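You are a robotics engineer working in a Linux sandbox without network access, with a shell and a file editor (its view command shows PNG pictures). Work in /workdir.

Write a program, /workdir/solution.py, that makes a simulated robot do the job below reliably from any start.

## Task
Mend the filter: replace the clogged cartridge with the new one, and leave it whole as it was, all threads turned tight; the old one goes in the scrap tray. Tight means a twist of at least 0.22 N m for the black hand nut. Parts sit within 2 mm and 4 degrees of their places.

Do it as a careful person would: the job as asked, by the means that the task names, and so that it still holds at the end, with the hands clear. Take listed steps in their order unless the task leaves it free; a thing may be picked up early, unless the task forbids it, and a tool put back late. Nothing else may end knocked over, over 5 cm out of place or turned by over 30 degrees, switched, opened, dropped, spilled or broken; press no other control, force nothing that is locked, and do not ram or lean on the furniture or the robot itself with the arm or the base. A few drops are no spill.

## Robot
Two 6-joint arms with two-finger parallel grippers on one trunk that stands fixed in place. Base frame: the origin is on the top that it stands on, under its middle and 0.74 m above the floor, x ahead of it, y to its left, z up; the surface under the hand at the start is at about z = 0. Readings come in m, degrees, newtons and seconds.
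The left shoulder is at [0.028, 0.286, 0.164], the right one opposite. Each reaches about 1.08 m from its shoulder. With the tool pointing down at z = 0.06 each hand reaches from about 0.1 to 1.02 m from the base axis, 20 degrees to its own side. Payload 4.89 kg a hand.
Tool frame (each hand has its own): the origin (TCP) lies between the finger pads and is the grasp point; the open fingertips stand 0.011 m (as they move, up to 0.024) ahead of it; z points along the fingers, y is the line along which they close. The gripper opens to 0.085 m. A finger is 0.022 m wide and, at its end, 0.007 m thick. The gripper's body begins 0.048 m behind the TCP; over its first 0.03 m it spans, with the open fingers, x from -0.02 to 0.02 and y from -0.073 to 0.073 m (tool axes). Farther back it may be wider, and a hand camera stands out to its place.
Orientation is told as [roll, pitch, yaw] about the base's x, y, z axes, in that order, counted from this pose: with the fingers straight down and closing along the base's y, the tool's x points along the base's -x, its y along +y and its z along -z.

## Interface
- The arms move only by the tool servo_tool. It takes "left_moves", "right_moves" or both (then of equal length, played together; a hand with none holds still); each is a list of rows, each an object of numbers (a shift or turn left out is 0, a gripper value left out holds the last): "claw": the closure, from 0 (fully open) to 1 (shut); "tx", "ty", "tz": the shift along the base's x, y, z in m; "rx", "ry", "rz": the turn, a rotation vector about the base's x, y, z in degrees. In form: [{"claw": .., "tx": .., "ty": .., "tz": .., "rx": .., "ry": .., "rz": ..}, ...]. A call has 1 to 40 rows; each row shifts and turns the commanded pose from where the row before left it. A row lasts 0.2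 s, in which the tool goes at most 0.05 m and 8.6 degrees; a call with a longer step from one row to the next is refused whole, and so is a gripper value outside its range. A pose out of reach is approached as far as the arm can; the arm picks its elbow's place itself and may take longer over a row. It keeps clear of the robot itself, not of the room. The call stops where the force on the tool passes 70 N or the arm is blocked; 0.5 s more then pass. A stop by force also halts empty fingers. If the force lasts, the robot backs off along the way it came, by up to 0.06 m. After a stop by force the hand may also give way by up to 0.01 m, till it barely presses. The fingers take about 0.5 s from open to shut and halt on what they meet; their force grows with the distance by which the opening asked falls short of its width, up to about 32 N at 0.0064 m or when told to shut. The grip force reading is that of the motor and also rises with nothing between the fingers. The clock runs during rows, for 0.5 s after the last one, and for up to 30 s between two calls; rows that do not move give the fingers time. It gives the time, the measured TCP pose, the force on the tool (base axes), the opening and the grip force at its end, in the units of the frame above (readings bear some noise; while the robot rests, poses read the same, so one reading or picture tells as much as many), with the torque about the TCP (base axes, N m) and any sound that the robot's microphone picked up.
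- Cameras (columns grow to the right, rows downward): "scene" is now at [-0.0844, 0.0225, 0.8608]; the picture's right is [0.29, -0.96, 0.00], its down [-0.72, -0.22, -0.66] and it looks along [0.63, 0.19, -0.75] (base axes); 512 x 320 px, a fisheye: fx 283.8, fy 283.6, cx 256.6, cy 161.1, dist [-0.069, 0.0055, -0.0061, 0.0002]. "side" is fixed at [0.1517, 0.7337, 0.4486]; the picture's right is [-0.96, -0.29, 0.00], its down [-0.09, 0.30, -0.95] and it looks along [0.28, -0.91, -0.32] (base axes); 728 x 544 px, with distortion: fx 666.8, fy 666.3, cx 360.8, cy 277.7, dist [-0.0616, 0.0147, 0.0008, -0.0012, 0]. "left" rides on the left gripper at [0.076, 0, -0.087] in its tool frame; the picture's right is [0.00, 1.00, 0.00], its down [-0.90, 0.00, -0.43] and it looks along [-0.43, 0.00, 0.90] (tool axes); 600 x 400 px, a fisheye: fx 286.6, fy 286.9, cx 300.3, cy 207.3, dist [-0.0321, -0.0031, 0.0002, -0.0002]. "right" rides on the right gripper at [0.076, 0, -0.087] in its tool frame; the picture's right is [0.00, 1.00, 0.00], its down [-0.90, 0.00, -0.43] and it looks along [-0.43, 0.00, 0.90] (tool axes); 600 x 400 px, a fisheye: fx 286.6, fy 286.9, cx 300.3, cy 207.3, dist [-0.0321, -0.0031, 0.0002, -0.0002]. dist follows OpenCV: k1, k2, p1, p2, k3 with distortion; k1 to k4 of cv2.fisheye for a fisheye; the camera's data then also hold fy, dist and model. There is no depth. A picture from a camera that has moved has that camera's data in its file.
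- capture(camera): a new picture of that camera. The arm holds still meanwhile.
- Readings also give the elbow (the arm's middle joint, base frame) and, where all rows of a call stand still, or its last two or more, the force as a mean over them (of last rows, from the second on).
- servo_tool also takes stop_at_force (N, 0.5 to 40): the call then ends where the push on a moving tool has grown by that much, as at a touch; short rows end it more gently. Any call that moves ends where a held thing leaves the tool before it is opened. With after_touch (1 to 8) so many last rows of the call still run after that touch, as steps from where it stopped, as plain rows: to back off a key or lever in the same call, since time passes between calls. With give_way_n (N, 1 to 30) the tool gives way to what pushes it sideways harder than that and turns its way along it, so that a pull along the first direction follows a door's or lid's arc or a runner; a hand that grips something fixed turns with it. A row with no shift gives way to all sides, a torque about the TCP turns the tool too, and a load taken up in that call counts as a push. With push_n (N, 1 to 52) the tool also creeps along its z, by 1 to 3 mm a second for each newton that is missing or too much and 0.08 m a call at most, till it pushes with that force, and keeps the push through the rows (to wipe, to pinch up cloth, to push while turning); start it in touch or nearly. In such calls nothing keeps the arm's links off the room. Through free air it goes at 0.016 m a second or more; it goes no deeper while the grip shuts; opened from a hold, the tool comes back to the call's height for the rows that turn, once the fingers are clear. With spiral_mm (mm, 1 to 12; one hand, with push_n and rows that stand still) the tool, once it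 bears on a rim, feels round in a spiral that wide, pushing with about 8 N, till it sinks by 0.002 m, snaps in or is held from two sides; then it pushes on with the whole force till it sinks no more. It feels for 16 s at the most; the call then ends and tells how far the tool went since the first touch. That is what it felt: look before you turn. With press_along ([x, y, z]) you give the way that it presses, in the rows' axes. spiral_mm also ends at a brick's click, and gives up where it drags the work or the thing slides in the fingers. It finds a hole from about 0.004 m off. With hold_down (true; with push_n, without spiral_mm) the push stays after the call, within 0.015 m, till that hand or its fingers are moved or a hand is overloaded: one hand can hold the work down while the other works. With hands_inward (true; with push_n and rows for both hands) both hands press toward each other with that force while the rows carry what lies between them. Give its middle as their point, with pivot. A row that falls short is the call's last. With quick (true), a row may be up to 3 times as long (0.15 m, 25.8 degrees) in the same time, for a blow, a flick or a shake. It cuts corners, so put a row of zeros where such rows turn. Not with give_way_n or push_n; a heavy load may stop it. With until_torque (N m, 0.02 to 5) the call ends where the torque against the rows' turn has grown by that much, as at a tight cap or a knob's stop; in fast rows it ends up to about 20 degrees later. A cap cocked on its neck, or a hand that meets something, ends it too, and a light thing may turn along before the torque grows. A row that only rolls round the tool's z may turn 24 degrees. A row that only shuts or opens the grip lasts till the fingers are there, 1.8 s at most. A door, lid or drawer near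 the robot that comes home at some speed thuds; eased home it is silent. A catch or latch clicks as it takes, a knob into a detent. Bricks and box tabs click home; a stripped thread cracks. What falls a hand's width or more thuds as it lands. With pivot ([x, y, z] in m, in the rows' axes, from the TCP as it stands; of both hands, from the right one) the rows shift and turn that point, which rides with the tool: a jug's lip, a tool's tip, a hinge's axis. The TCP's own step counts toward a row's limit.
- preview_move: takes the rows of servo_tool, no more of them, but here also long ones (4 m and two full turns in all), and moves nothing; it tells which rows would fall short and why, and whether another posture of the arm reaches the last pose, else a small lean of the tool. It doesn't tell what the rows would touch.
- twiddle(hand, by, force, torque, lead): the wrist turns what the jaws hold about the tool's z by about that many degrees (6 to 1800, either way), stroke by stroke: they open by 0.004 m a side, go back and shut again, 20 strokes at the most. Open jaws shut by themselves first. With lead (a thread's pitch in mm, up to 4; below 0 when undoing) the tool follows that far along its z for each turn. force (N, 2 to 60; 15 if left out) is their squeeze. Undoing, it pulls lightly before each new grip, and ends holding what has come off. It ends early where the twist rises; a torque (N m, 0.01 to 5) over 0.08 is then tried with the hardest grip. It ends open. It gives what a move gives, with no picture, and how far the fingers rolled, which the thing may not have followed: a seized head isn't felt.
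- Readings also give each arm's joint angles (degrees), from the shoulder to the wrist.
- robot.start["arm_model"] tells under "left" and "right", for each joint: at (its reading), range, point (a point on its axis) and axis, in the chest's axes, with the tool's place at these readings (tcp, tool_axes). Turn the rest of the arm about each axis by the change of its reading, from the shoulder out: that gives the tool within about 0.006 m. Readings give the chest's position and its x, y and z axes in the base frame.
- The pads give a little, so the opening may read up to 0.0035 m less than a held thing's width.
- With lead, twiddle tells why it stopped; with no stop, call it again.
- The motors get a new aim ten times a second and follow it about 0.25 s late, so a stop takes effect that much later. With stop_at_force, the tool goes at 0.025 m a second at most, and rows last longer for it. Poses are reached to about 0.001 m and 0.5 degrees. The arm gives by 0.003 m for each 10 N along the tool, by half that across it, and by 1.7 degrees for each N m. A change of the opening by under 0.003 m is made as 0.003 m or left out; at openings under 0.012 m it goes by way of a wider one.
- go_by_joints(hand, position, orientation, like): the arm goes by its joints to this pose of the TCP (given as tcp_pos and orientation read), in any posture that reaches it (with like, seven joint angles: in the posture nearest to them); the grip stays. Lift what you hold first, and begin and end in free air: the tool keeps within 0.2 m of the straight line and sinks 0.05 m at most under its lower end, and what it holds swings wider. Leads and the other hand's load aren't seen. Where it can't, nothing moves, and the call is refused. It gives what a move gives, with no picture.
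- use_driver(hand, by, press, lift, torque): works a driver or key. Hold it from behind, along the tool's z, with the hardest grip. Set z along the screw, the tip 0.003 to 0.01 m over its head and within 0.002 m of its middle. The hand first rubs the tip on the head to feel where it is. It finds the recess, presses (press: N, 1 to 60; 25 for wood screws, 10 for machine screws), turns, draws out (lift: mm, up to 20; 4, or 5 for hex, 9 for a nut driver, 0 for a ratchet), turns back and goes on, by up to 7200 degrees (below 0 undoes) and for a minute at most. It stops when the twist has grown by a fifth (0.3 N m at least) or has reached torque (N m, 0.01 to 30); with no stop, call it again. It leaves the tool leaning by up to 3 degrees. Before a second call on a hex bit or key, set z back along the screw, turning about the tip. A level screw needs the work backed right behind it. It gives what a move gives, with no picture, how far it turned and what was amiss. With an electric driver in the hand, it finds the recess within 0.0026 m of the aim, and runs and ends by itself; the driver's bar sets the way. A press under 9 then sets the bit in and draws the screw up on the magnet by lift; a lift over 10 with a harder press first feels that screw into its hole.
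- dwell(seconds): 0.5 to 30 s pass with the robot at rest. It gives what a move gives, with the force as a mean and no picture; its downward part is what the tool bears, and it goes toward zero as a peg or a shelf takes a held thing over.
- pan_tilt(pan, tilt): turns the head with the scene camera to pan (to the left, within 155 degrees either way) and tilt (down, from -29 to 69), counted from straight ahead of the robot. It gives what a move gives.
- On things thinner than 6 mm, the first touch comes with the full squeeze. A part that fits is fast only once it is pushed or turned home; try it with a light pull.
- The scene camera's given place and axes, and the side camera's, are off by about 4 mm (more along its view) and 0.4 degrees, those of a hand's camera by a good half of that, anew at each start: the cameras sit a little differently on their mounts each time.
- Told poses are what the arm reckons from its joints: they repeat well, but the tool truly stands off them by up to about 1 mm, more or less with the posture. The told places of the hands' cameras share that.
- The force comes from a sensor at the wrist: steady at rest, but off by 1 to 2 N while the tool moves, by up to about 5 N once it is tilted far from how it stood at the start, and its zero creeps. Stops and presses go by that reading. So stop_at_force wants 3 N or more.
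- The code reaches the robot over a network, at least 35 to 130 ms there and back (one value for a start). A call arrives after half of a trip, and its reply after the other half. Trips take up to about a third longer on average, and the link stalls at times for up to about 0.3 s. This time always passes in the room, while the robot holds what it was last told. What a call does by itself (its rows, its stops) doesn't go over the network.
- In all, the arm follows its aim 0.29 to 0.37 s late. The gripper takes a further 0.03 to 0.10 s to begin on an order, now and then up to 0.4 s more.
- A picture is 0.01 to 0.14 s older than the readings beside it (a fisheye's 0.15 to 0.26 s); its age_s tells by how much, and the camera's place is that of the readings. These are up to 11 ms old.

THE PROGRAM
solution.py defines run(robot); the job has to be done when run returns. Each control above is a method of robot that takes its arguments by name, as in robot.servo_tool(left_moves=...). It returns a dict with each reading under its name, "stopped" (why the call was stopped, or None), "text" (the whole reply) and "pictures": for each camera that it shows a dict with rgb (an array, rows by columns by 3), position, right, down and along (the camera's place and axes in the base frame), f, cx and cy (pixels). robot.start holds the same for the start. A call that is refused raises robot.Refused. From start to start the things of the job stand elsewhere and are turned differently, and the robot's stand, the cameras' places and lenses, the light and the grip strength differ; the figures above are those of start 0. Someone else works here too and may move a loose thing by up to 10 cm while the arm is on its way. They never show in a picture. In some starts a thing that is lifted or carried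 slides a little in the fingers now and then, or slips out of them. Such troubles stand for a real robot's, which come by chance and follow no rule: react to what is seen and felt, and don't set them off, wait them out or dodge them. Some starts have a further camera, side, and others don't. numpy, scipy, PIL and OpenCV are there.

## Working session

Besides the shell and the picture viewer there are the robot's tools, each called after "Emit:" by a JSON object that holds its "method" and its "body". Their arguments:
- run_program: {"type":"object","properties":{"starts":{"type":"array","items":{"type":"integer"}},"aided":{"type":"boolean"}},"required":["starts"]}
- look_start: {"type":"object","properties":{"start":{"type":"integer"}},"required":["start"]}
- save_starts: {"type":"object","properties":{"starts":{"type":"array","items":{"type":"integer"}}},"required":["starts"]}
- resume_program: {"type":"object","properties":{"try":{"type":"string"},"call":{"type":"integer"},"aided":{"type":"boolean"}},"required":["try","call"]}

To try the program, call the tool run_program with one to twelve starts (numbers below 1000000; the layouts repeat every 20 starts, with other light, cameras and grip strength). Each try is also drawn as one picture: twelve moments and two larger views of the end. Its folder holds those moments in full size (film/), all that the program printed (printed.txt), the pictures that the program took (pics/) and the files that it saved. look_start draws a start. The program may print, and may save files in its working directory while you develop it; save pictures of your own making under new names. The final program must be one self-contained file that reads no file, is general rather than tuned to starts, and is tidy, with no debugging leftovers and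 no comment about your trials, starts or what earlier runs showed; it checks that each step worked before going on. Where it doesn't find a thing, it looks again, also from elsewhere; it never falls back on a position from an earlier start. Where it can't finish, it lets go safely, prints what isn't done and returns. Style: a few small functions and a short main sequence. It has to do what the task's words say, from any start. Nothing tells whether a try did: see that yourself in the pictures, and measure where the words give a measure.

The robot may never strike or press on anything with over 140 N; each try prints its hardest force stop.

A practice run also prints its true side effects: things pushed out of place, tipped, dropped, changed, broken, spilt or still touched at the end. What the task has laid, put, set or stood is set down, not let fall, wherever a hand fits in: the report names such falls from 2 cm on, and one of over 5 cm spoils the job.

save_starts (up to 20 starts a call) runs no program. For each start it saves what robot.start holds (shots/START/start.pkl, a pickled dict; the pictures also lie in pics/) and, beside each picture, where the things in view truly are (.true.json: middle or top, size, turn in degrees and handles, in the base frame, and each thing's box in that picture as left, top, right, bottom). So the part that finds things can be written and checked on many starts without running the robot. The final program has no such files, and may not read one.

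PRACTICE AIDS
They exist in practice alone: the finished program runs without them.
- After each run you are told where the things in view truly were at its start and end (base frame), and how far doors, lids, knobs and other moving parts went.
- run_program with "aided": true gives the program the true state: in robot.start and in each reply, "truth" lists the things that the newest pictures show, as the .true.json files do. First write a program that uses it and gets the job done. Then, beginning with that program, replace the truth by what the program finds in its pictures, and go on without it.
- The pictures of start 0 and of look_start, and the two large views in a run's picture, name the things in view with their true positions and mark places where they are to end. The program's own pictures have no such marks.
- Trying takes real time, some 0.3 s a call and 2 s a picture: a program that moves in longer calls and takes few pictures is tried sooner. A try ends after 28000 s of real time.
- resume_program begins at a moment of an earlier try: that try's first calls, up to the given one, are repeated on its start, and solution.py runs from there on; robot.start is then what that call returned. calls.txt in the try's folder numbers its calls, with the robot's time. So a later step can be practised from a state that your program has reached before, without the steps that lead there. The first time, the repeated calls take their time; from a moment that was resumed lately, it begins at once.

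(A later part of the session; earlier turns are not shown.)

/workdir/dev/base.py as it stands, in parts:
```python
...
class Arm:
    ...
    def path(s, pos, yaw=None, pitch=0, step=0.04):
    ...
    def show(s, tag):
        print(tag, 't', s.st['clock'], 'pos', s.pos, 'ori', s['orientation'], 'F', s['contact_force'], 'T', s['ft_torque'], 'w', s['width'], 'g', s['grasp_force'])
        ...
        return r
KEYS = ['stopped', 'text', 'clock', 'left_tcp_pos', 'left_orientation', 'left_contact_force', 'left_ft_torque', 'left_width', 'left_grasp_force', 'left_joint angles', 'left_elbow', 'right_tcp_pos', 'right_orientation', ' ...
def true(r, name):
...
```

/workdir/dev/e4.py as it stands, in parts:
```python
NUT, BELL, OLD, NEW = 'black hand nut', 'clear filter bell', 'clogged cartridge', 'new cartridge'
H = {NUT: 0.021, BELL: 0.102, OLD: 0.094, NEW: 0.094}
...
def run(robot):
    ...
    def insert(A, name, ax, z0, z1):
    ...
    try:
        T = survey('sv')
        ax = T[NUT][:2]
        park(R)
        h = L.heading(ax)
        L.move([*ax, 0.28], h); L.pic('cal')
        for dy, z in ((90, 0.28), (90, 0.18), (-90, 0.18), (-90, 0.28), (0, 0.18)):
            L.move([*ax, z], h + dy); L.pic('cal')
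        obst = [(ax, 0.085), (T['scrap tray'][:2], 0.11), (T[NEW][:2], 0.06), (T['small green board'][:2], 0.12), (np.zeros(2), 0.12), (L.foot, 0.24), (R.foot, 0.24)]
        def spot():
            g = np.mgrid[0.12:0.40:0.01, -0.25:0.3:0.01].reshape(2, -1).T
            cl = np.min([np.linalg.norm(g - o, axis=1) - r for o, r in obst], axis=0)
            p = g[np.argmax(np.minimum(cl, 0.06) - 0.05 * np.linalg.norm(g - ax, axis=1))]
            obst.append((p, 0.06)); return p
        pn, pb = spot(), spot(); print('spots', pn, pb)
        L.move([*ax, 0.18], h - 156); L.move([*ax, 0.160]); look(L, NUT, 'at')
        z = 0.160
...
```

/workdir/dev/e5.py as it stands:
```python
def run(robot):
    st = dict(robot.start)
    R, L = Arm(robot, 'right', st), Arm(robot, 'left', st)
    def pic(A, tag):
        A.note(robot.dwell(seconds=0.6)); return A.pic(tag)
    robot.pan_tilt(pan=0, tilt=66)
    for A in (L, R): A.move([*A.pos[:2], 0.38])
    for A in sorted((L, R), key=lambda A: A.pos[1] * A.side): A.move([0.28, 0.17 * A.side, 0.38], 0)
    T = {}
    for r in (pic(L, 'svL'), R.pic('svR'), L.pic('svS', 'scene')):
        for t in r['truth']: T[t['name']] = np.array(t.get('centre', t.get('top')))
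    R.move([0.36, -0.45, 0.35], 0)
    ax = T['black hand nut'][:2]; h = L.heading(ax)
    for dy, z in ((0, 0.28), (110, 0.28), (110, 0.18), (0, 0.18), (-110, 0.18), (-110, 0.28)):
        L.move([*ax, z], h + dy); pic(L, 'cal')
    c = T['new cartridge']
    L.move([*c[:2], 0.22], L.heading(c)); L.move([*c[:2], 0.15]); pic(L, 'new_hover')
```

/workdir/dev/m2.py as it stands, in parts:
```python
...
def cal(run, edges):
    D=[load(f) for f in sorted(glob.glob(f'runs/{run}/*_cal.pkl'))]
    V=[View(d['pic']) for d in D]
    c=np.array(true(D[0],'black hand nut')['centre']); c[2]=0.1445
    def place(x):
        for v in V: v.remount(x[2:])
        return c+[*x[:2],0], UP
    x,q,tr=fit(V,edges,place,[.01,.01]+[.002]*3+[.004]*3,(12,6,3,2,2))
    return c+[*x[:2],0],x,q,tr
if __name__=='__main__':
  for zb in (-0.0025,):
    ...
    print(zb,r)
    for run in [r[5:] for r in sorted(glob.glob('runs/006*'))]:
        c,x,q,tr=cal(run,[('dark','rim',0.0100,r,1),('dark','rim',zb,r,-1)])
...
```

View /workdir/pics/m.png

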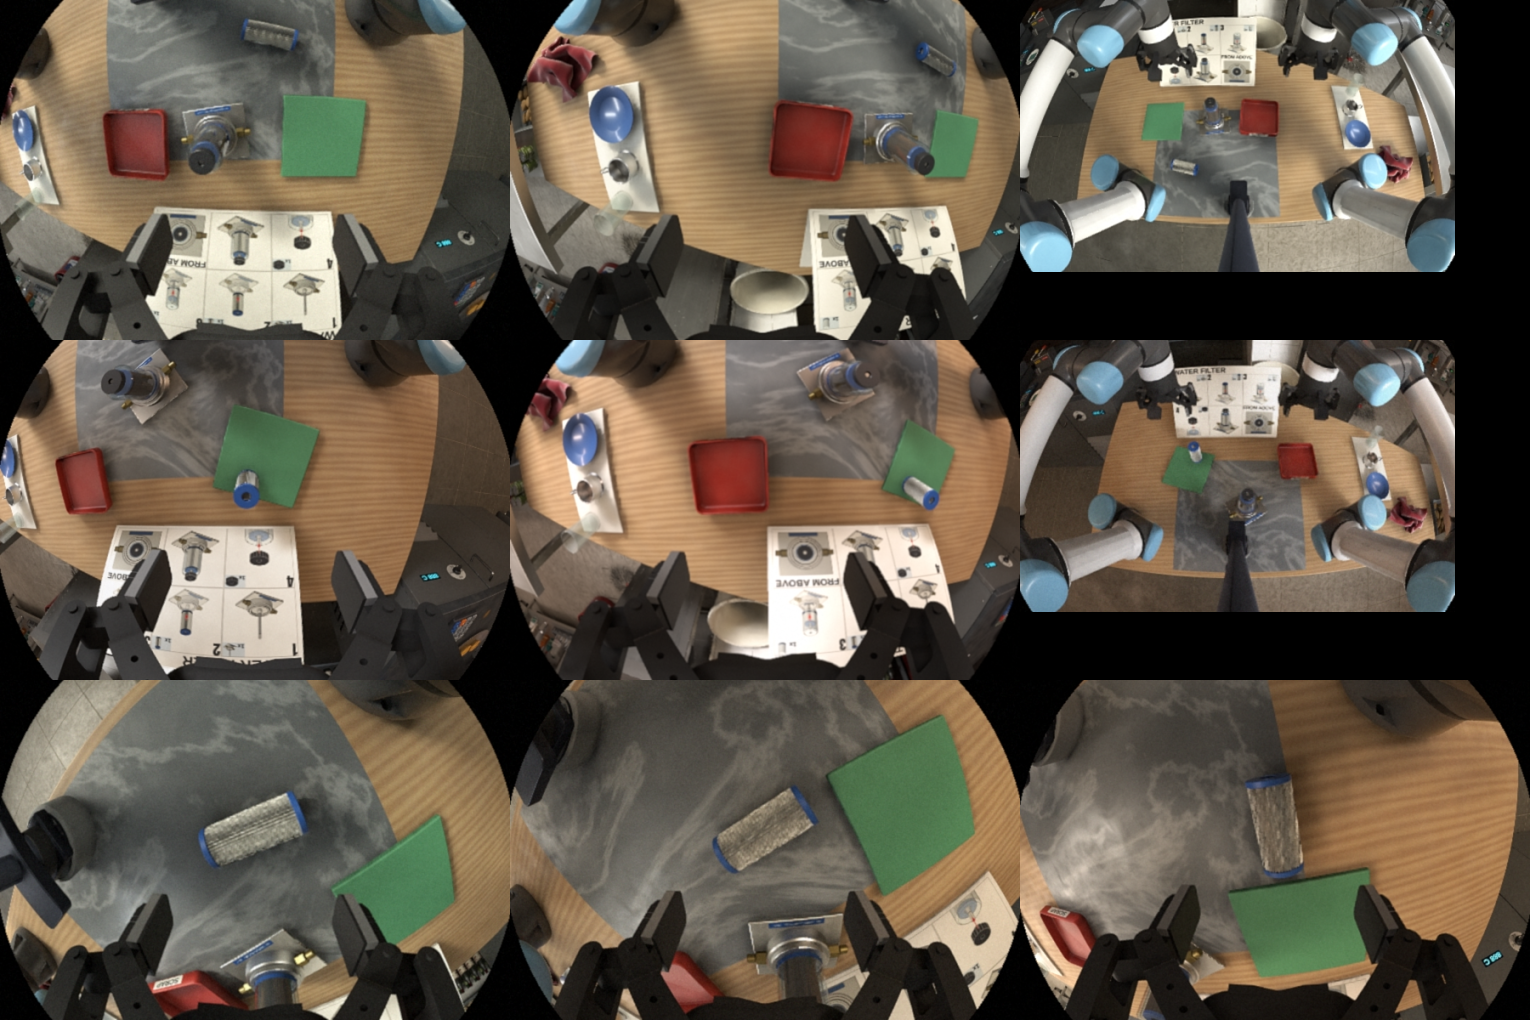

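```bash
cd /workdir; cat > dev/vis.py <<'E'
"""Mend the water filter: nut and bell off, clogged cartridge to the scrap tray, new one in, bell on, nut tight."""
from dataclasses import dataclass
from functools import cache

import cv2
import numpy as np
from scipy.ndimage import map_coordinates
from scipy.optimize import least_squares
from scipy.spatial import cKDTree
from scipy.spatial.transform import Rotation

UP = np.array([0.0, 0.0, 1.0])


@dataclass(frozen=True)
class Part:
    """A round part. Its pose is a pair: its middle, and its axis (up when it is fitted)."""
    name: str
    height: float
    radius: float
    grip: float   # the TCP's place above the middle when the part is held from the top
    seat: float   # the middle's height on the filter
    edges: tuple  # (colour, shape, place along the axis, radius, end), see outline()


CAPS = tuple(("blue", shape, end * z, r, end) for end in (1, -1)
             for shape, z, r in (("rim", 0.0468, 0.0208), ("seam", 0.042, 0.0206), ("bore", 0.047, 0.0075)))
NEW = Part("new cartridge", 0.094, 0.021, 0.043, 0.079, CAPS)
OLD = Part("clogged cartridge", 0.094, 0.021, 0.043, 0.079, CAPS)
BELL = Part("bell", 0.102, 0.029, 0.043, 0.083,
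            (("blue", "band", -0.040, 0.029, 1), ("faint", "rim", 0.046, 0.029, 1), ("faint", "side", -0.035, 0.029, 0.045)))
NUT = Part("nut", 0.021, 0.019, 0.0155, 0.1445, (("dark", "rim", 0.010, 0.0188, 1), ("dark", "rim", -0.0025, 0.0188, -1)))
HEAD = Part("filter head", 0.040, 0.043, 0.0, 0.020,
            (("any", "ring", 0.012, 0.043, 1), ("any", "ring", 0.020, 0.036, 1), ("any", "ring", 0.020, 0.030, 1)))
CLEAR_EDGE = {"blue": 0.12, "dark": 0.12, "any": 0.12, "faint": 0.06}


def unit(v):
    return v / (np.linalg.norm(v, axis=-1, keepdims=True) + 1e-12)


def grid(low, high, step):
    return np.mgrid[low[0]:high[0]:step, low[1]:high[1]:step].reshape(2, -1).T


class View:
    """A fisheye picture with its camera; mount corrects the camera's told place (m) and turn (rad)."""

    def __init__(self, picture, mount=np.zeros(6)):
        self.picture = picture
        self.remount(mount)
        rgb = cv2.GaussianBlur(picture["rgb"].astype(np.float32), (0, 0), 0.7) + 10
        grey = rgb[(rgb.max(axis=2) < 1.3 * rgb.min(axis=2)) & (rgb.min(axis=2) > 50)]
        rgb /= np.median(grey / grey.mean(axis=1, keepdims=True), axis=0) * np.percentile(rgb, 70)
        r, g, b = np.moveaxis(rgb, 2, 0)
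        self.tint = {"red": r / g, "green": g / np.maximum(r, b), "blue": b / np.maximum(r, g), "white": rgb.min(axis=2)}
        self.blue, self.dark = b - (r + g) / 2, -(r + g + b) / 3
        self.edge_map = cache(self.edge_map)

    def remount(self, mount):
        axes = np.array([self.picture[k] for k in ("right", "down", "along")])
        self.eye = self.picture["position"] + mount[:3] @ axes
        self.axes = Rotation.from_rotvec(mount[3:]).as_matrix() @ axes

    def project(self, points):
        """The rows and columns at which the points show."""
        x, y, z = np.moveaxis((points - self.eye) @ self.axes.T, -1, 0)
        off = np.hypot(x, y) + 1e-9
        angle = np.arctan2(off, z)
        lens = self.picture
        scale = np.where(angle < 1.05, angle * np.polyval([*lens["dist"][::-1], 1], angle ** 2), 100) / off
        return np.array([lens["fy"] * scale * y + lens["cy"], lens["f"] * scale * x + lens["cx"]])

    def sample(self, image, points):
        return map_coordinates(image, self.project(points), order=1, cval=np.nan)

    def contrast(self, colour, shape, points, step):
        """How clearly an edge runs through the points, with its colour on the side of the step; 1 is clear."""
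        image = self.blue if colour == "blue" else self.dark
        if shape == "band":
            beside = np.maximum(self.sample(image, points + 3 * step), self.sample(image, points - 3 * step))
            change = self.sample(image, points) - beside
        else:
            change = self.sample(image, points + step) - self.sample(image, points - step)
        return np.nan_to_num(change if colour in ("blue", "dark") else np.abs(change)) / CLEAR_EDGE[colour]

    def edge_map(self, colour, slack):
        """For each of 16 directions, how clear an edge facing that way lies within slack pixels."""
        image = self.blue if colour == "blue" else self.dark
        down, right = (cv2.Sobel(image, cv2.CV_32F, *order, scale=0.25) for order in ((0, 1), (1, 0)))
        clear = np.minimum(np.hypot(down, right) / CLEAR_EDGE[colour], 1)
        if colour == "blue":
            clear *= cv2.dilate(self.tint["blue"], np.ones((5, 5))) > 1.08
        disc = cv2.getStructuringElement(cv2.MORPH_ELLIPSE, (2 * slack + 1,) * 2)
        facing = np.cos(np.arctan2(down, right) - np.arange(16)[:, None, None] * np.pi / 8)
        facing = facing if colour in ("blue", "dark") else np.abs(facing)
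        return np.array([cv2.blur(cv2.dilate(clear * (f > 0.93), disc), (3, 3)) for f in facing])


def outline(part, centre, axis, view, count):
    """Points on a part's edges, for one pose or many. Yields for each edge: its colour and shape, the points,
    a step of one pixel across the edge into the colour, and which points are in sight.
    A rim bounds an end face, a bore pierces it, a seam is a cap's inner edge, a band is a stripe on clear plastic,
    a ring shows all round, and a side is the wall's silhouette from z to end."""
    centre, axis = centre[..., None, :], axis[..., None, :]
    height = np.sum((view.eye - centre) * axis, -1, keepdims=True)
    out = view.eye - centre - height * axis
    front, flank = unit(out), np.cross(axis, unit(out))
    turn = (np.arange(count)[:, None] + 0.5) * 2 * np.pi / count
    for colour, shape, z, r, end in part.edges:
        graze = np.minimum(r / np.linalg.norm(out, axis=-1, keepdims=True), 1)
        if shape == "side":
            radial = graze * front + np.sign(np.sin(turn)) * np.sqrt(1 - graze ** 2) * flank
            z, along, inward, seen = z + (end - z) * np.abs(turn / np.pi - 1), axis, -radial, graze < 0.8
        else:
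            radial = np.cos(turn) * front + np.sin(turn) * flank
            along, wall, face = np.cross(axis, radial), np.cos(turn) > graze, end * (height - z) > 0
            inward, seen = {"rim": (-radial - end * axis, wall ^ face), "seam": (end * axis, wall),
                            "bore": (radial, face)}.get(shape, (radial, True))
        points = centre + z * axis + r * radial
        ray = points - view.eye
        step = unit(np.cross(ray, along)) * np.linalg.norm(ray, axis=-1, keepdims=True) / view.picture["f"]
        step *= np.sign(np.sum(step * inward, -1, keepdims=True))
        yield colour, shape, points, step, np.broadcast_to(seen, points.shape)[..., 0]


def trace(view, part, centre, axis, span):
    """Find a part's edges up to span pixels from where its pose puts them. Gives a row for each point:
    its place along the axis, its offset from it, the plane through the eye that holds the edge, and its weight."""
    rows = []
    shifts = np.arange(-span, span + 0.01, 0.25)
    for colour, shape, points, step, seen in outline(part, centre, axis, view, 48):
        points, step = points[seen], step[seen]
        clear = view.contrast(colour, shape, points[:, None] + shifts[:, None] * step[:, None], step[:, None])
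        best = np.argmax(clear * np.exp(-0.5 * (shifts / span) ** 2), axis=1)
        weight = np.clip(clear[np.arange(len(best)), best], 0, 1) * (np.abs(shifts[best]) < span)
        ray = points - view.eye
        plane = unit(np.cross(np.cross(step, ray), ray + shifts[best, None] * step))
        z = (points - centre) @ axis
        inside = np.isfinite(view.sample(view.dark, points))
        rows.append(np.c_[z, points - centre - np.outer(z, axis), plane @ view.axes.T, weight][inside])
    return np.vstack(rows)


def misfit(view, traced, centre, axis):
    """By how many pixels a part in this pose misses the traced edges."""
    radial = traced[:, 1:4] - np.outer(traced[:, 1:4] @ axis, axis)
    rays = unit((centre + np.outer(traced[:, 0], axis) + radial - view.eye) @ view.axes.T)
    return np.sum(rays * traced[:, 4:7], axis=1) * view.picture["f"]


def fit(views, part, pose_of, spread, spans):
    """Adjust the numbers that pose_of() turns into a pose, each within about its spread, till the part's
    edges match the views. Gives these numbers and the share of the outline that was found."""
    x = np.zeros(len(spread))
    for span in spans:
        pose = pose_of(x * spread)
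        traces = [trace(view, part, *pose, span) for view in views]
        weights = np.vstack(traces)[:, 7]

        def misses(x):
            pose = pose_of(x * spread)
            return np.concatenate([misfit(view, traced, *pose) for view, traced in zip(views, traces)])

        def cost(x):
            miss = misses(x) * 4 / span
            return np.r_[weights * np.sign(miss) * np.sqrt(np.log1p(miss ** 2)), x]
        x = least_squares(cost, x, method="lm", ftol=1e-4).x
    return x * spread, np.sum(weights * (np.abs(misses(x)) < 1)) / max(len(weights), 40)


def refine(views, part, pose, shift=0.01, lean=0.05, spans=(6, 3, 2)):
    """The part's pose near the given one, and the share of its outline that was found."""
    def pose_of(x):
        return pose[0] + x[:3], unit(pose[1] + x[3:])
    x, share = fit(views, part, pose_of, np.r_[np.ones(3) * shift, np.ones(3) * lean], spans)
    return pose_of(x), share


def likeness(views, part, centres, axes, step):
    """For many poses about step apart, how much of the part's outline the views show."""
    score, total = 0, 0
    for view in views:
        slack = int(0.7 * step * view.picture["f"] / (view.eye[2] - centres[:, 2].mean()) + 1)
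        for colour, _, points, across, seen in outline(part, centres, axes, view, 12):
            at = view.project(points)
            way = np.round(np.arctan2(*(view.project(points + across) - at)) * 8 / np.pi) % 16
            clear = map_coordinates(view.edge_map(colour, slack), [way, *at], order=0, cval=0.4)
            weight = seen * (0.3 if colour == "faint" else 1)
            score, total = score + np.sum(clear * weight, axis=1), total + np.sum(weight, axis=1)
    return score / total


def candidates(views, part, centres, axes, step, count=4):
    """The likeliest few of all pairs of these middles and axes."""
    if part.edges[0][0] == "blue":
        for view in views:
            gap = cv2.distanceTransform(np.uint8(view.tint["blue"] < 1.12), cv2.DIST_L2, 3)
            reach = (0.6 * part.height) * view.picture["f"] / np.linalg.norm(centres - view.eye, axis=1)
            centres = centres[~(view.sample(gap, centres) > reach)]
    if not len(centres):
        return
    scores = np.array([likeness(views, part, centres, axis, step) for axis in axes])
    for _ in range(count):
        a, c = np.unravel_index(np.argmax(scores), scores.shape)
        yield centres[c], axes[a]
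        scores[np.ix_(axes @ axes[a] > 0.8, np.linalg.norm(centres - centres[c], axis=1) < 0.02)] = 0
E
cat > dev/m3.py <<'E'
import sys,time; sys.path.insert(0,'dev')
from vis import *
import pickle,glob
np.set_printoptions(suppress=True,precision=1,linewidth=200)
def load(f): return pickle.load(open(f,'rb'))
def true(D,name): return [t for d in D for t in d['truth'] if t['name']==name][0]
def flat(n,full): 
    a=np.arange(n)*np.pi*full/n; return np.c_[np.cos(a),np.sin(a),0*a]
def rep(tag,V,part,z,axes,t,lean):
    t0=time.time(); g=grid((0.05,-0.45),(0.56,0.5),0.006)
    out=[]
    for p in candidates(V,part,np.c_[g,np.full(len(g),z)],axes,0.006):
        (c,a),q=refine(V,part,p,lean=lean); e=(c-t['centre'])*1000
        out.append(f"{q:.2f}"+(f"*{e}" if np.linalg.norm(e)<12 else f"({c[0]:.2f},{c[1]:.2f})"))
    print('  ',tag,' '.join(out),f'{time.time()-t0:.1f}s')
if __name__=='__main__':
  for run in sorted(glob.glob('runs/006*')):
    D=[load(f) for f in sorted(glob.glob(run+'/0[123]_sv*.pkl'))]; V=[View(d['pic']) for d in D[:2]]
    print(run, true(D,'new cartridge')['tilt'])
    rep('nut',V,NUT,NUT.seat,UP[None],true(D,'black hand nut'),.01)
    rep('head',V,HEAD,HEAD.seat,UP[None],dict(centre=[*true(D,'black hand nut')['centre'][:2],0.02]),.01)
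    rep('stand',V,NEW,0.054,UP[None],true(D,'new cartridge'),.02)
    rep('lie',V,NEW,0.023,flat(18,1),true(D,'new cartridge'),.1)
E
python3 dev/m3.py
```

```text
runs/006_start25 90
   nut 0.89*[-1.1 -2.5  3.6] 0.38(0.46,0.05) 0.43(0.45,0.06) 0.40(0.45,0.16) 0.4s
   head 0.45(0.52,0.16) 0.48(0.38,-0.44) 0.42(0.53,-0.02) 0.49(0.54,0.14) 0.5s
   stand 0.40(0.33,0.10) 0.09(0.05,-0.37) 0.21(0.06,0.36) 0.03(0.05,-0.00) 0.3s
   lie 0.77*[-0.3 -4.8  6.8] 0.46(0.32,0.09) 0.48(0.33,0.08) 0.46(0.32,0.09) 1.8s
runs/006_start28 90
   nut 0.85*[-2.8 -1.   0.2] 0.31(0.45,0.15) 0.41(0.54,0.19) 0.35(0.45,0.05) 0.4s
   head 0.41(0.53,0.16) 0.47*[-1.8 -3.5 -3.5] 0.45(0.54,0.14) 0.37(0.54,-0.02) 0.5s
   stand 0.42(0.41,0.02) 0.02(0.05,-0.38) 0.13(0.06,0.36) 0.03(0.05,-0.00) 0.3s
   lie 0.72*[-2.9 -1.3  2.6] 0.37(0.40,0.02) 0.31(0.41,0.03) 0.67*[-1.4 -1.1  2.2] 1.5s
runs/006_start30 90
   nut 0.98*[ 0.1 -1.  -0. ] 0.39(0.47,0.06) 0.43(0.46,0.09) 0.33(0.44,0.16) 0.4s
   head 0.41*[-4.1  3.2  0.3] 0.42(0.51,0.17) 0.40(0.54,0.15) 0.45(0.38,0.05) 0.5s
   stand 0.45(0.39,0.06) 0.04(0.05,-0.37) 0.02(0.05,0.38) 0.06(0.05,-0.35) 0.4s
   lie 0.73*[ 1.8 -0.1 -5. ] 0.76*[ 1.6  0.1 -4.5] 0.46(0.12,0.25) 0.44(0.29,0.25) 1.8s
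runs/006_start33 0
   nut 0.66*[ 2.1 -2.6 -8.5] 0.56(0.55,0.24) 0.56(0.54,0.22) 0.43(0.51,0.23) 0.4s
   head 0.48*[ 2.3 -3.4  0.8] 0.40(0.48,0.10) 0.39(0.52,-0.05) 0.39(0.49,0.08) 0.5s
   stand 0.79*[-0.4  0.8  3.4] 0.04(0.05,-0.37) 0.24(0.19,0.04) 0.05(0.05,0.38) 0.4s
   lie 0.56(0.10,0.03) 0.53(0.10,0.04) 0.48(0.10,0.03) 0.46(0.10,0.05) 1.6s
runs/006_start36 0
   nut 0.87*[ 0.1  1.6 -1.1] 0.43(0.56,0.24) 0.57(0.55,0.23) 0.49(0.41,0.12) 0.4s
   head 0.46(0.33,-0.45) 0.40(0.50,-0.03) 0.43*[-3.6  5.6 -7.2] 0.41(0.48,-0.08) 0.5s
   stand 0.80*[-0.1  0.9 -1.8] 0.37(0.34,0.11) 0.19(0.24,-0.43) 0.19(0.20,-0.43) 0.4s
   lie 0.41(0.32,0.11) 0.37(0.33,0.10) 0.27(0.31,0.13) 0.22(0.06,-0.46) 1.9s
runs/006_start44 0
   nut 0.76*[ 0.2 -0.  -1.2] 0.54(0.53,0.17) 0.55(0.53,0.16) 0.47(0.52,0.19) 0.4s
   head 0.48*[ -0.5 -11.3  -0.2] 0.50(0.49,-0.12) 0.48(0.53,-0.11) 0.46(0.21,0.01) 0.6s
   stand 0.86*[ 0.5 -2.5  1.4] 0.29(0.21,-0.04) 0.15(0.06,0.36) 0.02(0.05,-0.38) 0.4s
   lie 0.37(0.12,-0.01) 0.42(0.20,-0.04) 0.39(0.12,0.01) 0.38(0.12,-0.01) 1.4s
runs/006_start58 0
   nut 0.48(0.53,0.18) 0.58(0.53,0.17) 0.37(0.40,-0.01) 0.57*[-3.1 -3.5 -0.4] 0.4s
   head 0.49*[  1.7 -10.8  -1.6] 0.44(0.49,-0.09) 0.49(0.47,-0.11) 0.43(0.47,-0.13) 0.5s
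   stand 0.74*[-1.4 -3.8 -0. ] 0.04(0.05,-0.37) 0.09(0.05,-0.35) 0.17(0.06,0.36) 0.3s
   lie 0.46(0.06,-0.07) 0.46(0.07,-0.08) 0.39(0.07,-0.09) 0.34(0.05,-0.04) 1.3s
runs/006_start70 90
   nut 0.64*[-1.6 -2.1 -9.7] 0.43(0.44,0.15) 0.46(0.44,0.06) 0.36(0.54,0.06) 0.4s
   head 0.41(0.52,0.15) 0.39*[-2.6  4.7 -1.2] 0.42(0.51,0.17) 0.39(0.38,0.05) 0.5s
   stand 0.31(0.39,0.06) 0.02(0.05,-0.38) 0.10(0.05,0.37) 0.04(0.05,0.02) 0.4s
   lie 0.34*[ 0.4 -0.5  7.6] 0.30(0.20,0.25) 0.40(0.38,0.05) 0.32(0.30,0.24) 1.7s
```

```bash
cd /workdir; cat > dev/m4.py <<'E'
from m3 import *
from PIL import Image
def cal(run):
    D=[load(f) for f in sorted(glob.glob(f'{run}/*_cal.pkl'))]
    V=[View(d['pic']) for d in D]
    t=true(D,'water filter head'); c=np.array([*t['centre'][:2],NUT.seat])
    def place(x):
        for v in V: v.remount(x[2:])
        return c+[*x[:2],0], UP
    x,q=fit(V,NUT,place,np.array([.01,.01]+[.002]*3+[.004]*3),(12,6,3,2,2))
    return V,place(x)[0],np.radians(t['yaw']),x[2:]
if __name__=='__main__':
    C=[cal(r) for r in sorted(glob.glob('runs/006*'))]
    s=np.arange(-80,80,0.4)/1000; X,Y=np.meshgrid(s,s); ims=[]
    def grad(v): return np.minimum(np.hypot(cv2.Sobel(v.dark,cv2.CV_32F,0,1),cv2.Sobel(v.dark,cv2.CV_32F,1,0))/4,0.15)
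    def avg(z,f):
        return np.nanmean([v.sample(f(v),np.dstack([c[0]+X*np.cos(a)-Y*np.sin(a),c[1]+X*np.sin(a)+Y*np.cos(a),z+0*X])) for V,c,a,_ in C for v in V],axis=0)
    for z in (0.002,0.004,0.005,0.006,0.008):
        B=avg(z,lambda v:v.blue); print(z,(np.gradient(B)[0]**2)[60:110].sum())
    B=avg(0.005,lambda v:v.blue); ims.append((B+.2)*500)
    p=B[:,150:250].mean(1); i=np.argmax(p); m=s[p>(p[i]+np.median(p[i-30:i-20]))/2]; print('label y',m[np.abs(m-s[i])<.008][[0,-1]]*1000)
    p=B[i-8:i+8].mean(0); print('label x',s[np.argmax(np.gradient(p))]*1000,s[np.argmin(np.gradient(p))]*1000)
    ims.append(avg(0.005,grad)*2000)
    # r-z map of ring evidence
    rs=np.arange(24,50,0.25)/1000; zs=np.arange(0,50,0.5)/1000; ph=np.radians(np.arange(-100,101,5)); M=[]
    for V,c,a,_ in C:
        for v in V:
            h=np.arctan2(*(v.eye-c)[1::-1]); Z,R,P=np.meshgrid(zs,rs,ph+h,indexing='ij')
            M.append(np.nanmean(v.sample(grad(v),np.stack([c[0]+R*np.cos(P),c[1]+R*np.sin(P),Z],-1)),axis=2))
    M=np.mean(M,0)
    from scipy.ndimage import maximum_filter
    for i,j in zip(*np.where(M==maximum_filter(M,9))): print('ring z,r',zs[i],rs[j],round(M[i,j],3))
    ims.append(cv2.resize((M-M.min())/np.ptp(M)*255,(400,400)))
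    Image.fromarray(np.clip(np.hstack(ims),0,255).astype(np.uint8)).save('pics/m.png')
E
python3 dev/m4.py
```

```text
0.002 1.72684
0.004 1.8665957
0.005 1.9341915
0.006 1.9975721
0.008 2.1022577
label y [-53.2 -44. ]
label x -35.19999999999936 35.20000000000164
ring z,r 0.0 0.03575 0.093
ring z,r 0.0055 0.03125 0.089
ring z,r 0.0305 0.04225 0.123
ring z,r 0.0315 0.04975 0.053
ring z,r 0.0325 0.0395 0.116
ring z,r 0.038 0.03625 0.093
ring z,r 0.043 0.04975 0.054
ring z,r 0.0455 0.0285 0.106
ring z,r 0.0495 0.0375 0.094
ring z,r 0.0495 0.04975 0.054
```

View /workdir/pics/m.png

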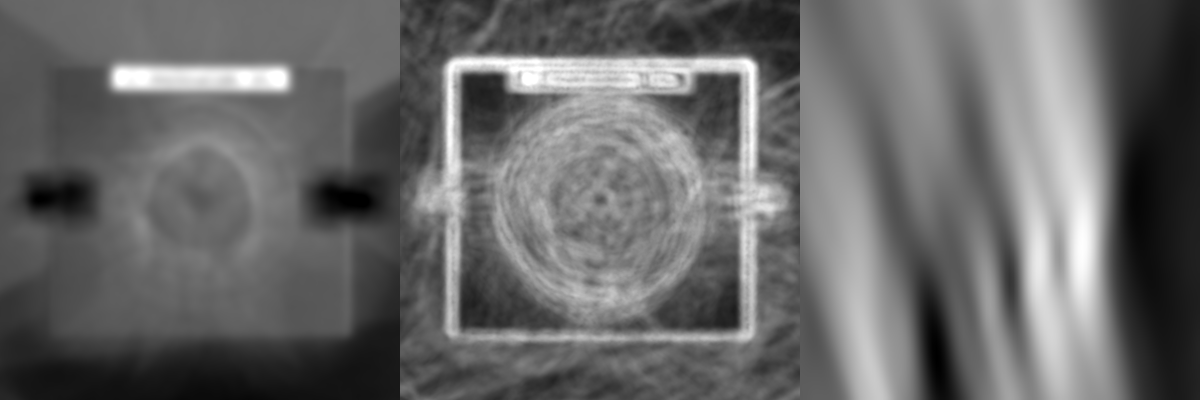

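```bash
cd /workdir; python3 - <<'E'
s=open('dev/vis.py').read()
s=s.replace('''HEAD = Part("filter head", 0.040, 0.043, 0.0, 0.020,
            (("any", "ring", 0.012, 0.043, 1), ("any", "ring", 0.020, 0.036, 1), ("any", "ring", 0.020, 0.030, 1)))
''','''# The head is told by its foot plate and label; its axis lies in the plate and points to the label.
HEAD = Part("filter head", 0.110, 0.060, 0.0, 0.006, (("blue", "oblong", 0.0486, 0.035, 0.0047), ("any", "oblong", 0, 0.0595, 0.0545)))
''')
s=s.replace('''        else:
            radial = np.cos(turn) * front''','''        elif shape == "oblong":
            cos, sin, beside = np.cos(turn), np.sin(turn), np.cross(UP, axis)
            size, long = np.maximum(np.abs(cos), np.abs(sin)), np.abs(cos) > np.abs(sin)
            z, radial = z + end * cos / size, beside * sin / size
            along, inward, seen = np.where(long, beside, axis), np.where(long, -cos * axis, -radial), True
        else:
            radial = np.cos(turn) * front''')
s=s.replace("outline(part, centres, axes, view, 12)","outline(part, centres, axes, view, 16)")
open('dev/vis.py','w').write(s)
E
cat > dev/m5.py <<'E'
from m4 import *
import dataclasses
C=[cal(r) for r in sorted(glob.glob('runs/006*'))]
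for name,edges in (('label',HEAD.edges[:1]),('plate',HEAD.edges[1:]),('both',HEAD.edges)):
  for z in (0.004,0.006,0.008):
    P=dataclasses.replace(HEAD,edges=edges); E=[]
    for V,c,a,_ in C:
        for i,v in enumerate(V):
            def po(x): return np.array([c[0]+x[0],c[1]+x[1],z]), np.array([np.sin(a+x[2]),-np.cos(a+x[2]),0])
            x,q=fit([v],P,po,np.array([.005,.005,.05]),(6,3,2))
            f=unit((v.eye-c)[:2]); ax=po(x)[1][:2]
            if f@ax>-0.1: E.append([x[:2]@f*1000,(x[0]*f[1]-x[1]*f[0])*1000,x[:2]@ax*1000,q*10])
    E=np.array(E); print(name,z,len(E),'med',np.median(E,0).round(2).tolist(),'sd',E.std(0).round(2).tolist(),'max',np.abs(E).max(0), E[:,3].min())
E
python3 dev/m5.py
```

```text
label 0.004 29 med [-1.03, 0.4, -0.11, 10.0] sd [0.54, 0.64, 0.5, 0.03] max [ 1.9  1.1  1.  10. ] 9.888678416609764
label 0.006 29 med [-0.84, 0.32, -0.2, 10.0] sd [0.49, 0.48, 0.42, 0.03] max [ 1.6  0.9  0.9 10. ] 9.875385103126368
label 0.008 29 med [-0.58, 0.13, -0.21, 10.0] sd [0.45, 0.31, 0.36, 0.03] max [ 1.2  0.8  0.8 10. ] 9.871429788569609
plate 0.004 28 med [-2.26, 0.18, -1.48, 6.14] sd [1.34, 1.22, 1.2, 0.77] max [4.4 2.7 4.4 7.9] 5.017289264748493
plate 0.006 28 med [-2.04, 0.18, -1.37, 6.39] sd [1.26, 1.1, 1.17, 0.63] max [4.1 2.5 4.5 8. ] 5.087250700841347
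plate 0.008 28 med [-1.54, 0.35, -1.43, 6.48] sd [1.24, 1.15, 1.21, 0.64] max [3.8 2.4 4.3 7.9] 5.1737506563464795
both 0.004 28 med [-1.08, 0.04, -0.13, 7.61] sd [0.66, 0.88, 0.5, 0.49] max [2.2 1.8 1.2 8.7] 6.365144937299192
both 0.006 28 med [-0.8, -0.0, -0.1, 7.93] sd [0.74, 0.66, 0.45, 0.41] max [1.9 1.7 1.1 8.7] 7.073700225252347
both 0.008 28 med [-0.48, 0.08, -0.18, 7.95] sd [0.71, 0.55, 0.4, 0.34] max [1.7 1.5 1.  8.6] 7.143426650824646
```

```bash
cd /workdir; sed -i 's/(0.004,0.006,0.008)/(0.009,0.010,0.011,0.012)/' dev/m5.py; python3 dev/m5.py
```

```text
label 0.009 29 med [-0.45, 0.07, -0.18, 10.0] sd [0.43, 0.27, 0.34, 0.04] max [ 1.   0.8  0.7 10. ] 9.867764972150326
label 0.01 29 med [-0.24, 0.1, -0.16, 10.0] sd [0.41, 0.28, 0.33, 0.04] max [ 0.9  0.8  0.7 10. ] 9.873214699327946
label 0.011 29 med [-0.09, 0.08, -0.15, 10.0] sd [0.4, 0.34, 0.33, 0.04] max [ 1.1  1.   0.7 10. ] 9.856162120898565
label 0.012 29 med [0.09, 0.17, -0.2, 10.0] sd [0.4, 0.42, 0.35, 0.04] max [ 1.3  1.1  0.6 10. ] 9.857696928083897
plate 0.009 28 med [-0.83, 0.2, -1.36, 6.53] sd [1.22, 1.13, 1.27, 0.59] max [3.7 2.4 4.3 7.6] 4.946839921176434
plate 0.01 28 med [-0.58, 0.13, -1.15, 6.32] sd [1.19, 1.12, 1.27, 0.51] max [3.6 2.4 4.3 7.4] 5.335366716608405
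plate 0.011 29 med [-0.52, -0.01, -1.23, 6.11] sd [1.17, 1.11, 1.22, 0.66] max [3.7 2.4 3.8 7.6] 5.146711912627021
plate 0.012 30 med [-0.28, 0.2, -1.32, 5.98] sd [1.15, 1.24, 1.33, 0.64] max [3.3 2.7 4.2 7.6] 5.328479663779339
both 0.009 28 med [-0.29, 0.05, -0.17, 8.03] sd [0.63, 0.48, 0.39, 0.35] max [1.5 1.4 0.9 8.7] 7.139864174338678
both 0.01 28 med [-0.07, -0.05, -0.19, 8.03] sd [0.59, 0.44, 0.38, 0.34] max [1.4 1.3 0.9 8.6] 7.23946664792796
both 0.011 28 med [0.07, -0.0, -0.16, 8.02] sd [0.56, 0.41, 0.38, 0.37] max [1.5 0.8 0.8 8.6] 7.160206704090038
both 0.012 28 med [0.22, -0.01, -0.17, 7.97] sd [0.53, 0.4, 0.39, 0.38] max [1.6 0.7 0.8 8.6] 7.20029279977704
```

```bash
cd /workdir; python3 - <<'E'
s=open('dev/vis.py').read()
s=s.replace('''HEAD = Part("filter head", 0.110, 0.060, 0.0, 0.006, (("blue", "oblong", 0.0486, 0.035, 0.0047), ("any", "oblong", 0, 0.0595, 0.0545)))
CLEAR_EDGE = {"blue": 0.12, "dark": 0.12, "any": 0.12, "faint": 0.06}''','''LABEL = Part("label", 0.110, 0.060, 0.0, 0.010, (("blue", "oblong", 0.0484, 0.035, 0.0047),))
HEAD = Part("filter head", 0.110, 0.060, 0.0, 0.010, LABEL.edges + (("faint", "oblong", 0, 0.060, 0.055),))
CLEAR_EDGE = {"blue": 0.12, "dark": 0.12, "faint": 0.06}''')
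s=s.replace("(view.eye[2] - centres[:, 2].mean())","np.linalg.norm(centres - view.eye, axis=1).min()")
s=s.replace('''    def __init__(self, picture, mount=np.zeros(6)):''','''    def __init__(self, picture, mount=np.zeros(6), rows=None):''')
s=s.replace("r, g, b = np.moveaxis(rgb, 2, 0)","r, g, b = np.moveaxis(rgb[:rows], 2, 0)")
s=s.replace('''def refine(views, part, pose, shift=0.01, lean=0.05, spans=(6, 3, 2)):''','''def refine(views, part, pose, shift=0.01, lean=0.05, frame=np.eye(3)):''')
s=s.replace("return pose[0] + x[:3], unit(pose[1] + x[3:])","return pose[0] + frame @ x[:3], unit(pose[1] + frame @ x[3:])")
s=s.replace("np.ones(3) * lean], spans)","np.ones(3) * lean], (6, 3, 2))")
s+='''

def best_match(views, part, poses, **freedom):
    """Of these poses, refined, the one whose outline shows best, and that share."""
    return max((refine(views, part, pose, **freedom) for pose in poses), key=lambda match: match[1], default=(None, 0))


def level_axes(span, step=10):
    angles = np.radians(np.arange(0, span, step))
    return np.c_[np.cos(angles), np.sin(angles), 0 * angles]


def is_brown(views, pose):
    """Whether the pleats of the cartridge in this pose are soiled."""
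    centre, axis = pose
    tints = []
    for view in views:
        front = unit(np.cross(axis, np.cross(view.eye - centre, axis)))
        tints.append(view.sample(view.tint["red"], centre + 0.02 * front + np.outer(np.linspace(-0.03, 0.03, 20), axis)))
    return np.mean(np.array(tints) > 1.2) > np.mean(np.array(tints) <= 1.2)


def patch(views, colour, least, z, area):
    """The points, at height z, of the coloured patch that all views agree on and that is nearest to this area."""
    points = grid(*TABLE, 0.004)
    points = np.c_[points, np.full(len(points), z)]
    tints = np.array([view.sample(view.tint[colour], points) for view in views])
    mask = np.any(tints > least, axis=0) & ~np.any(tints <= least, axis=0)
    mask = cv2.morphologyEx(np.uint8(mask).reshape(len(set(points[:, 0])), -1), cv2.MORPH_CLOSE, np.ones((3, 3)))
    hulls = [cv2.convexHull(c) for c in cv2.findContours(mask, cv2.RETR_EXTERNAL, cv2.CHAIN_APPROX_SIMPLE)[0]]
    errors = [abs(cv2.contourArea(hull) * 0.004 ** 2 / area - 1) for hull in hulls]
    if min(errors, default=1) > 0.9:
        return points[:0]
    return points[cv2.fillConvexPoly(0 * mask, hulls[np.argmin(errors)], 1).ravel() > 0]
'''
s=s.replace('''UP = np.array([0.0, 0.0, 1.0])
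''','''UP = np.array([0.0, 0.0, 1.0])
TABLE = ((-0.05, -0.62), (0.62, 0.58))
''')
open('dev/vis.py','w').write(s)
E
cat > dev/m6.py <<'E'
from m3 import *
from PIL import Image
ims=[]
for run in sorted(glob.glob('runs/00[456]*')):
    D=[load(f) for f in sorted(glob.glob(run+'/0[123]_sv*.pkl'))]; V=[View(d['pic'],rows=245) for d in D[:2]]; S=View(D[2]['pic'])
    out=[]
    for nm,vs,col,th,z,ar in (('scrap tray',V,'red',1.6,0.02,0.0215),('small green board',V,'green',1.12,0.01,0.029),('water filter leaflet',V,'white',1.12,0,0.05)):
        P=patch(vs,col,th,z,ar); t=true(D,nm); c=np.array(t.get('centre',t.get('top')))
        if len(P)==0: out.append('none'); continue
        r=cv2.minAreaRect(np.float32(P[:,:2]*1000))
        out.append(f"{np.array(r[0])-c[:2]*1000} {np.array(r[1]).round()} {np.nanpercentile(np.array([v.sample(v.tint[col],P) for v in vs]),(25,50),axis=1).min(1)}"+(f" front {P[:,0].min()-c[0]+.0965:.3f}" if col=='white' else ''))
    print(run[5:],' | '.join(out), 'wood %.2f'%np.median(V[0].tint['red'][190:210,440:500]), 'mat %.2f'%np.percentile(V[0].tint['white'][10:100,140:380],95))
E
python3 dev/m6.py
```

```text
004_start18 [ 1. -1.] [152. 152.] [1.5 1.6] | [-1.9 -3. ] [166. 169.] [1.3 1.3] | [-9. 14.] [448. 164.] [0.8 1.2] front 0.005 wood 1.20 mat 1.00
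005_start1 [0.8 0.4] [156. 158.] [1.4 1.6] | [-1. -3.] [168. 164.] [1.2 1.3] | [-22.9  14. ] [436. 140.] [0.8 1.2] front 0.003 wood 1.19 mat 1.05
005_start2 [-0.2 -1.6] [148. 161.] [1.4 1.6] | [-4. -2.] [164. 164.] [1.3 1.3] | [-40. 111.] [248.  88.] [1.  1.2] front 0.012 wood 1.21 mat 0.97Traceback (most recent call last):
  File "/workdir/dev/m6.py", line 8, in <module>
    P=patch(vs,col,th,z,ar); t=true(D,nm); c=np.array(t.get('centre',t.get('top')))
                               ~~~~^^^^^^
  File "/workdir/dev/m3.py", line 6, in true
    def true(D,name): return [t for d in D for t in d['truth'] if t['name']==name][0]
                             ~~~~~~~~~~~~~~~~~~~~~~~~~~~~~~~~~~~~~~~~~~~~~~~~~~~~~^^^
IndexError: list index out of range
```

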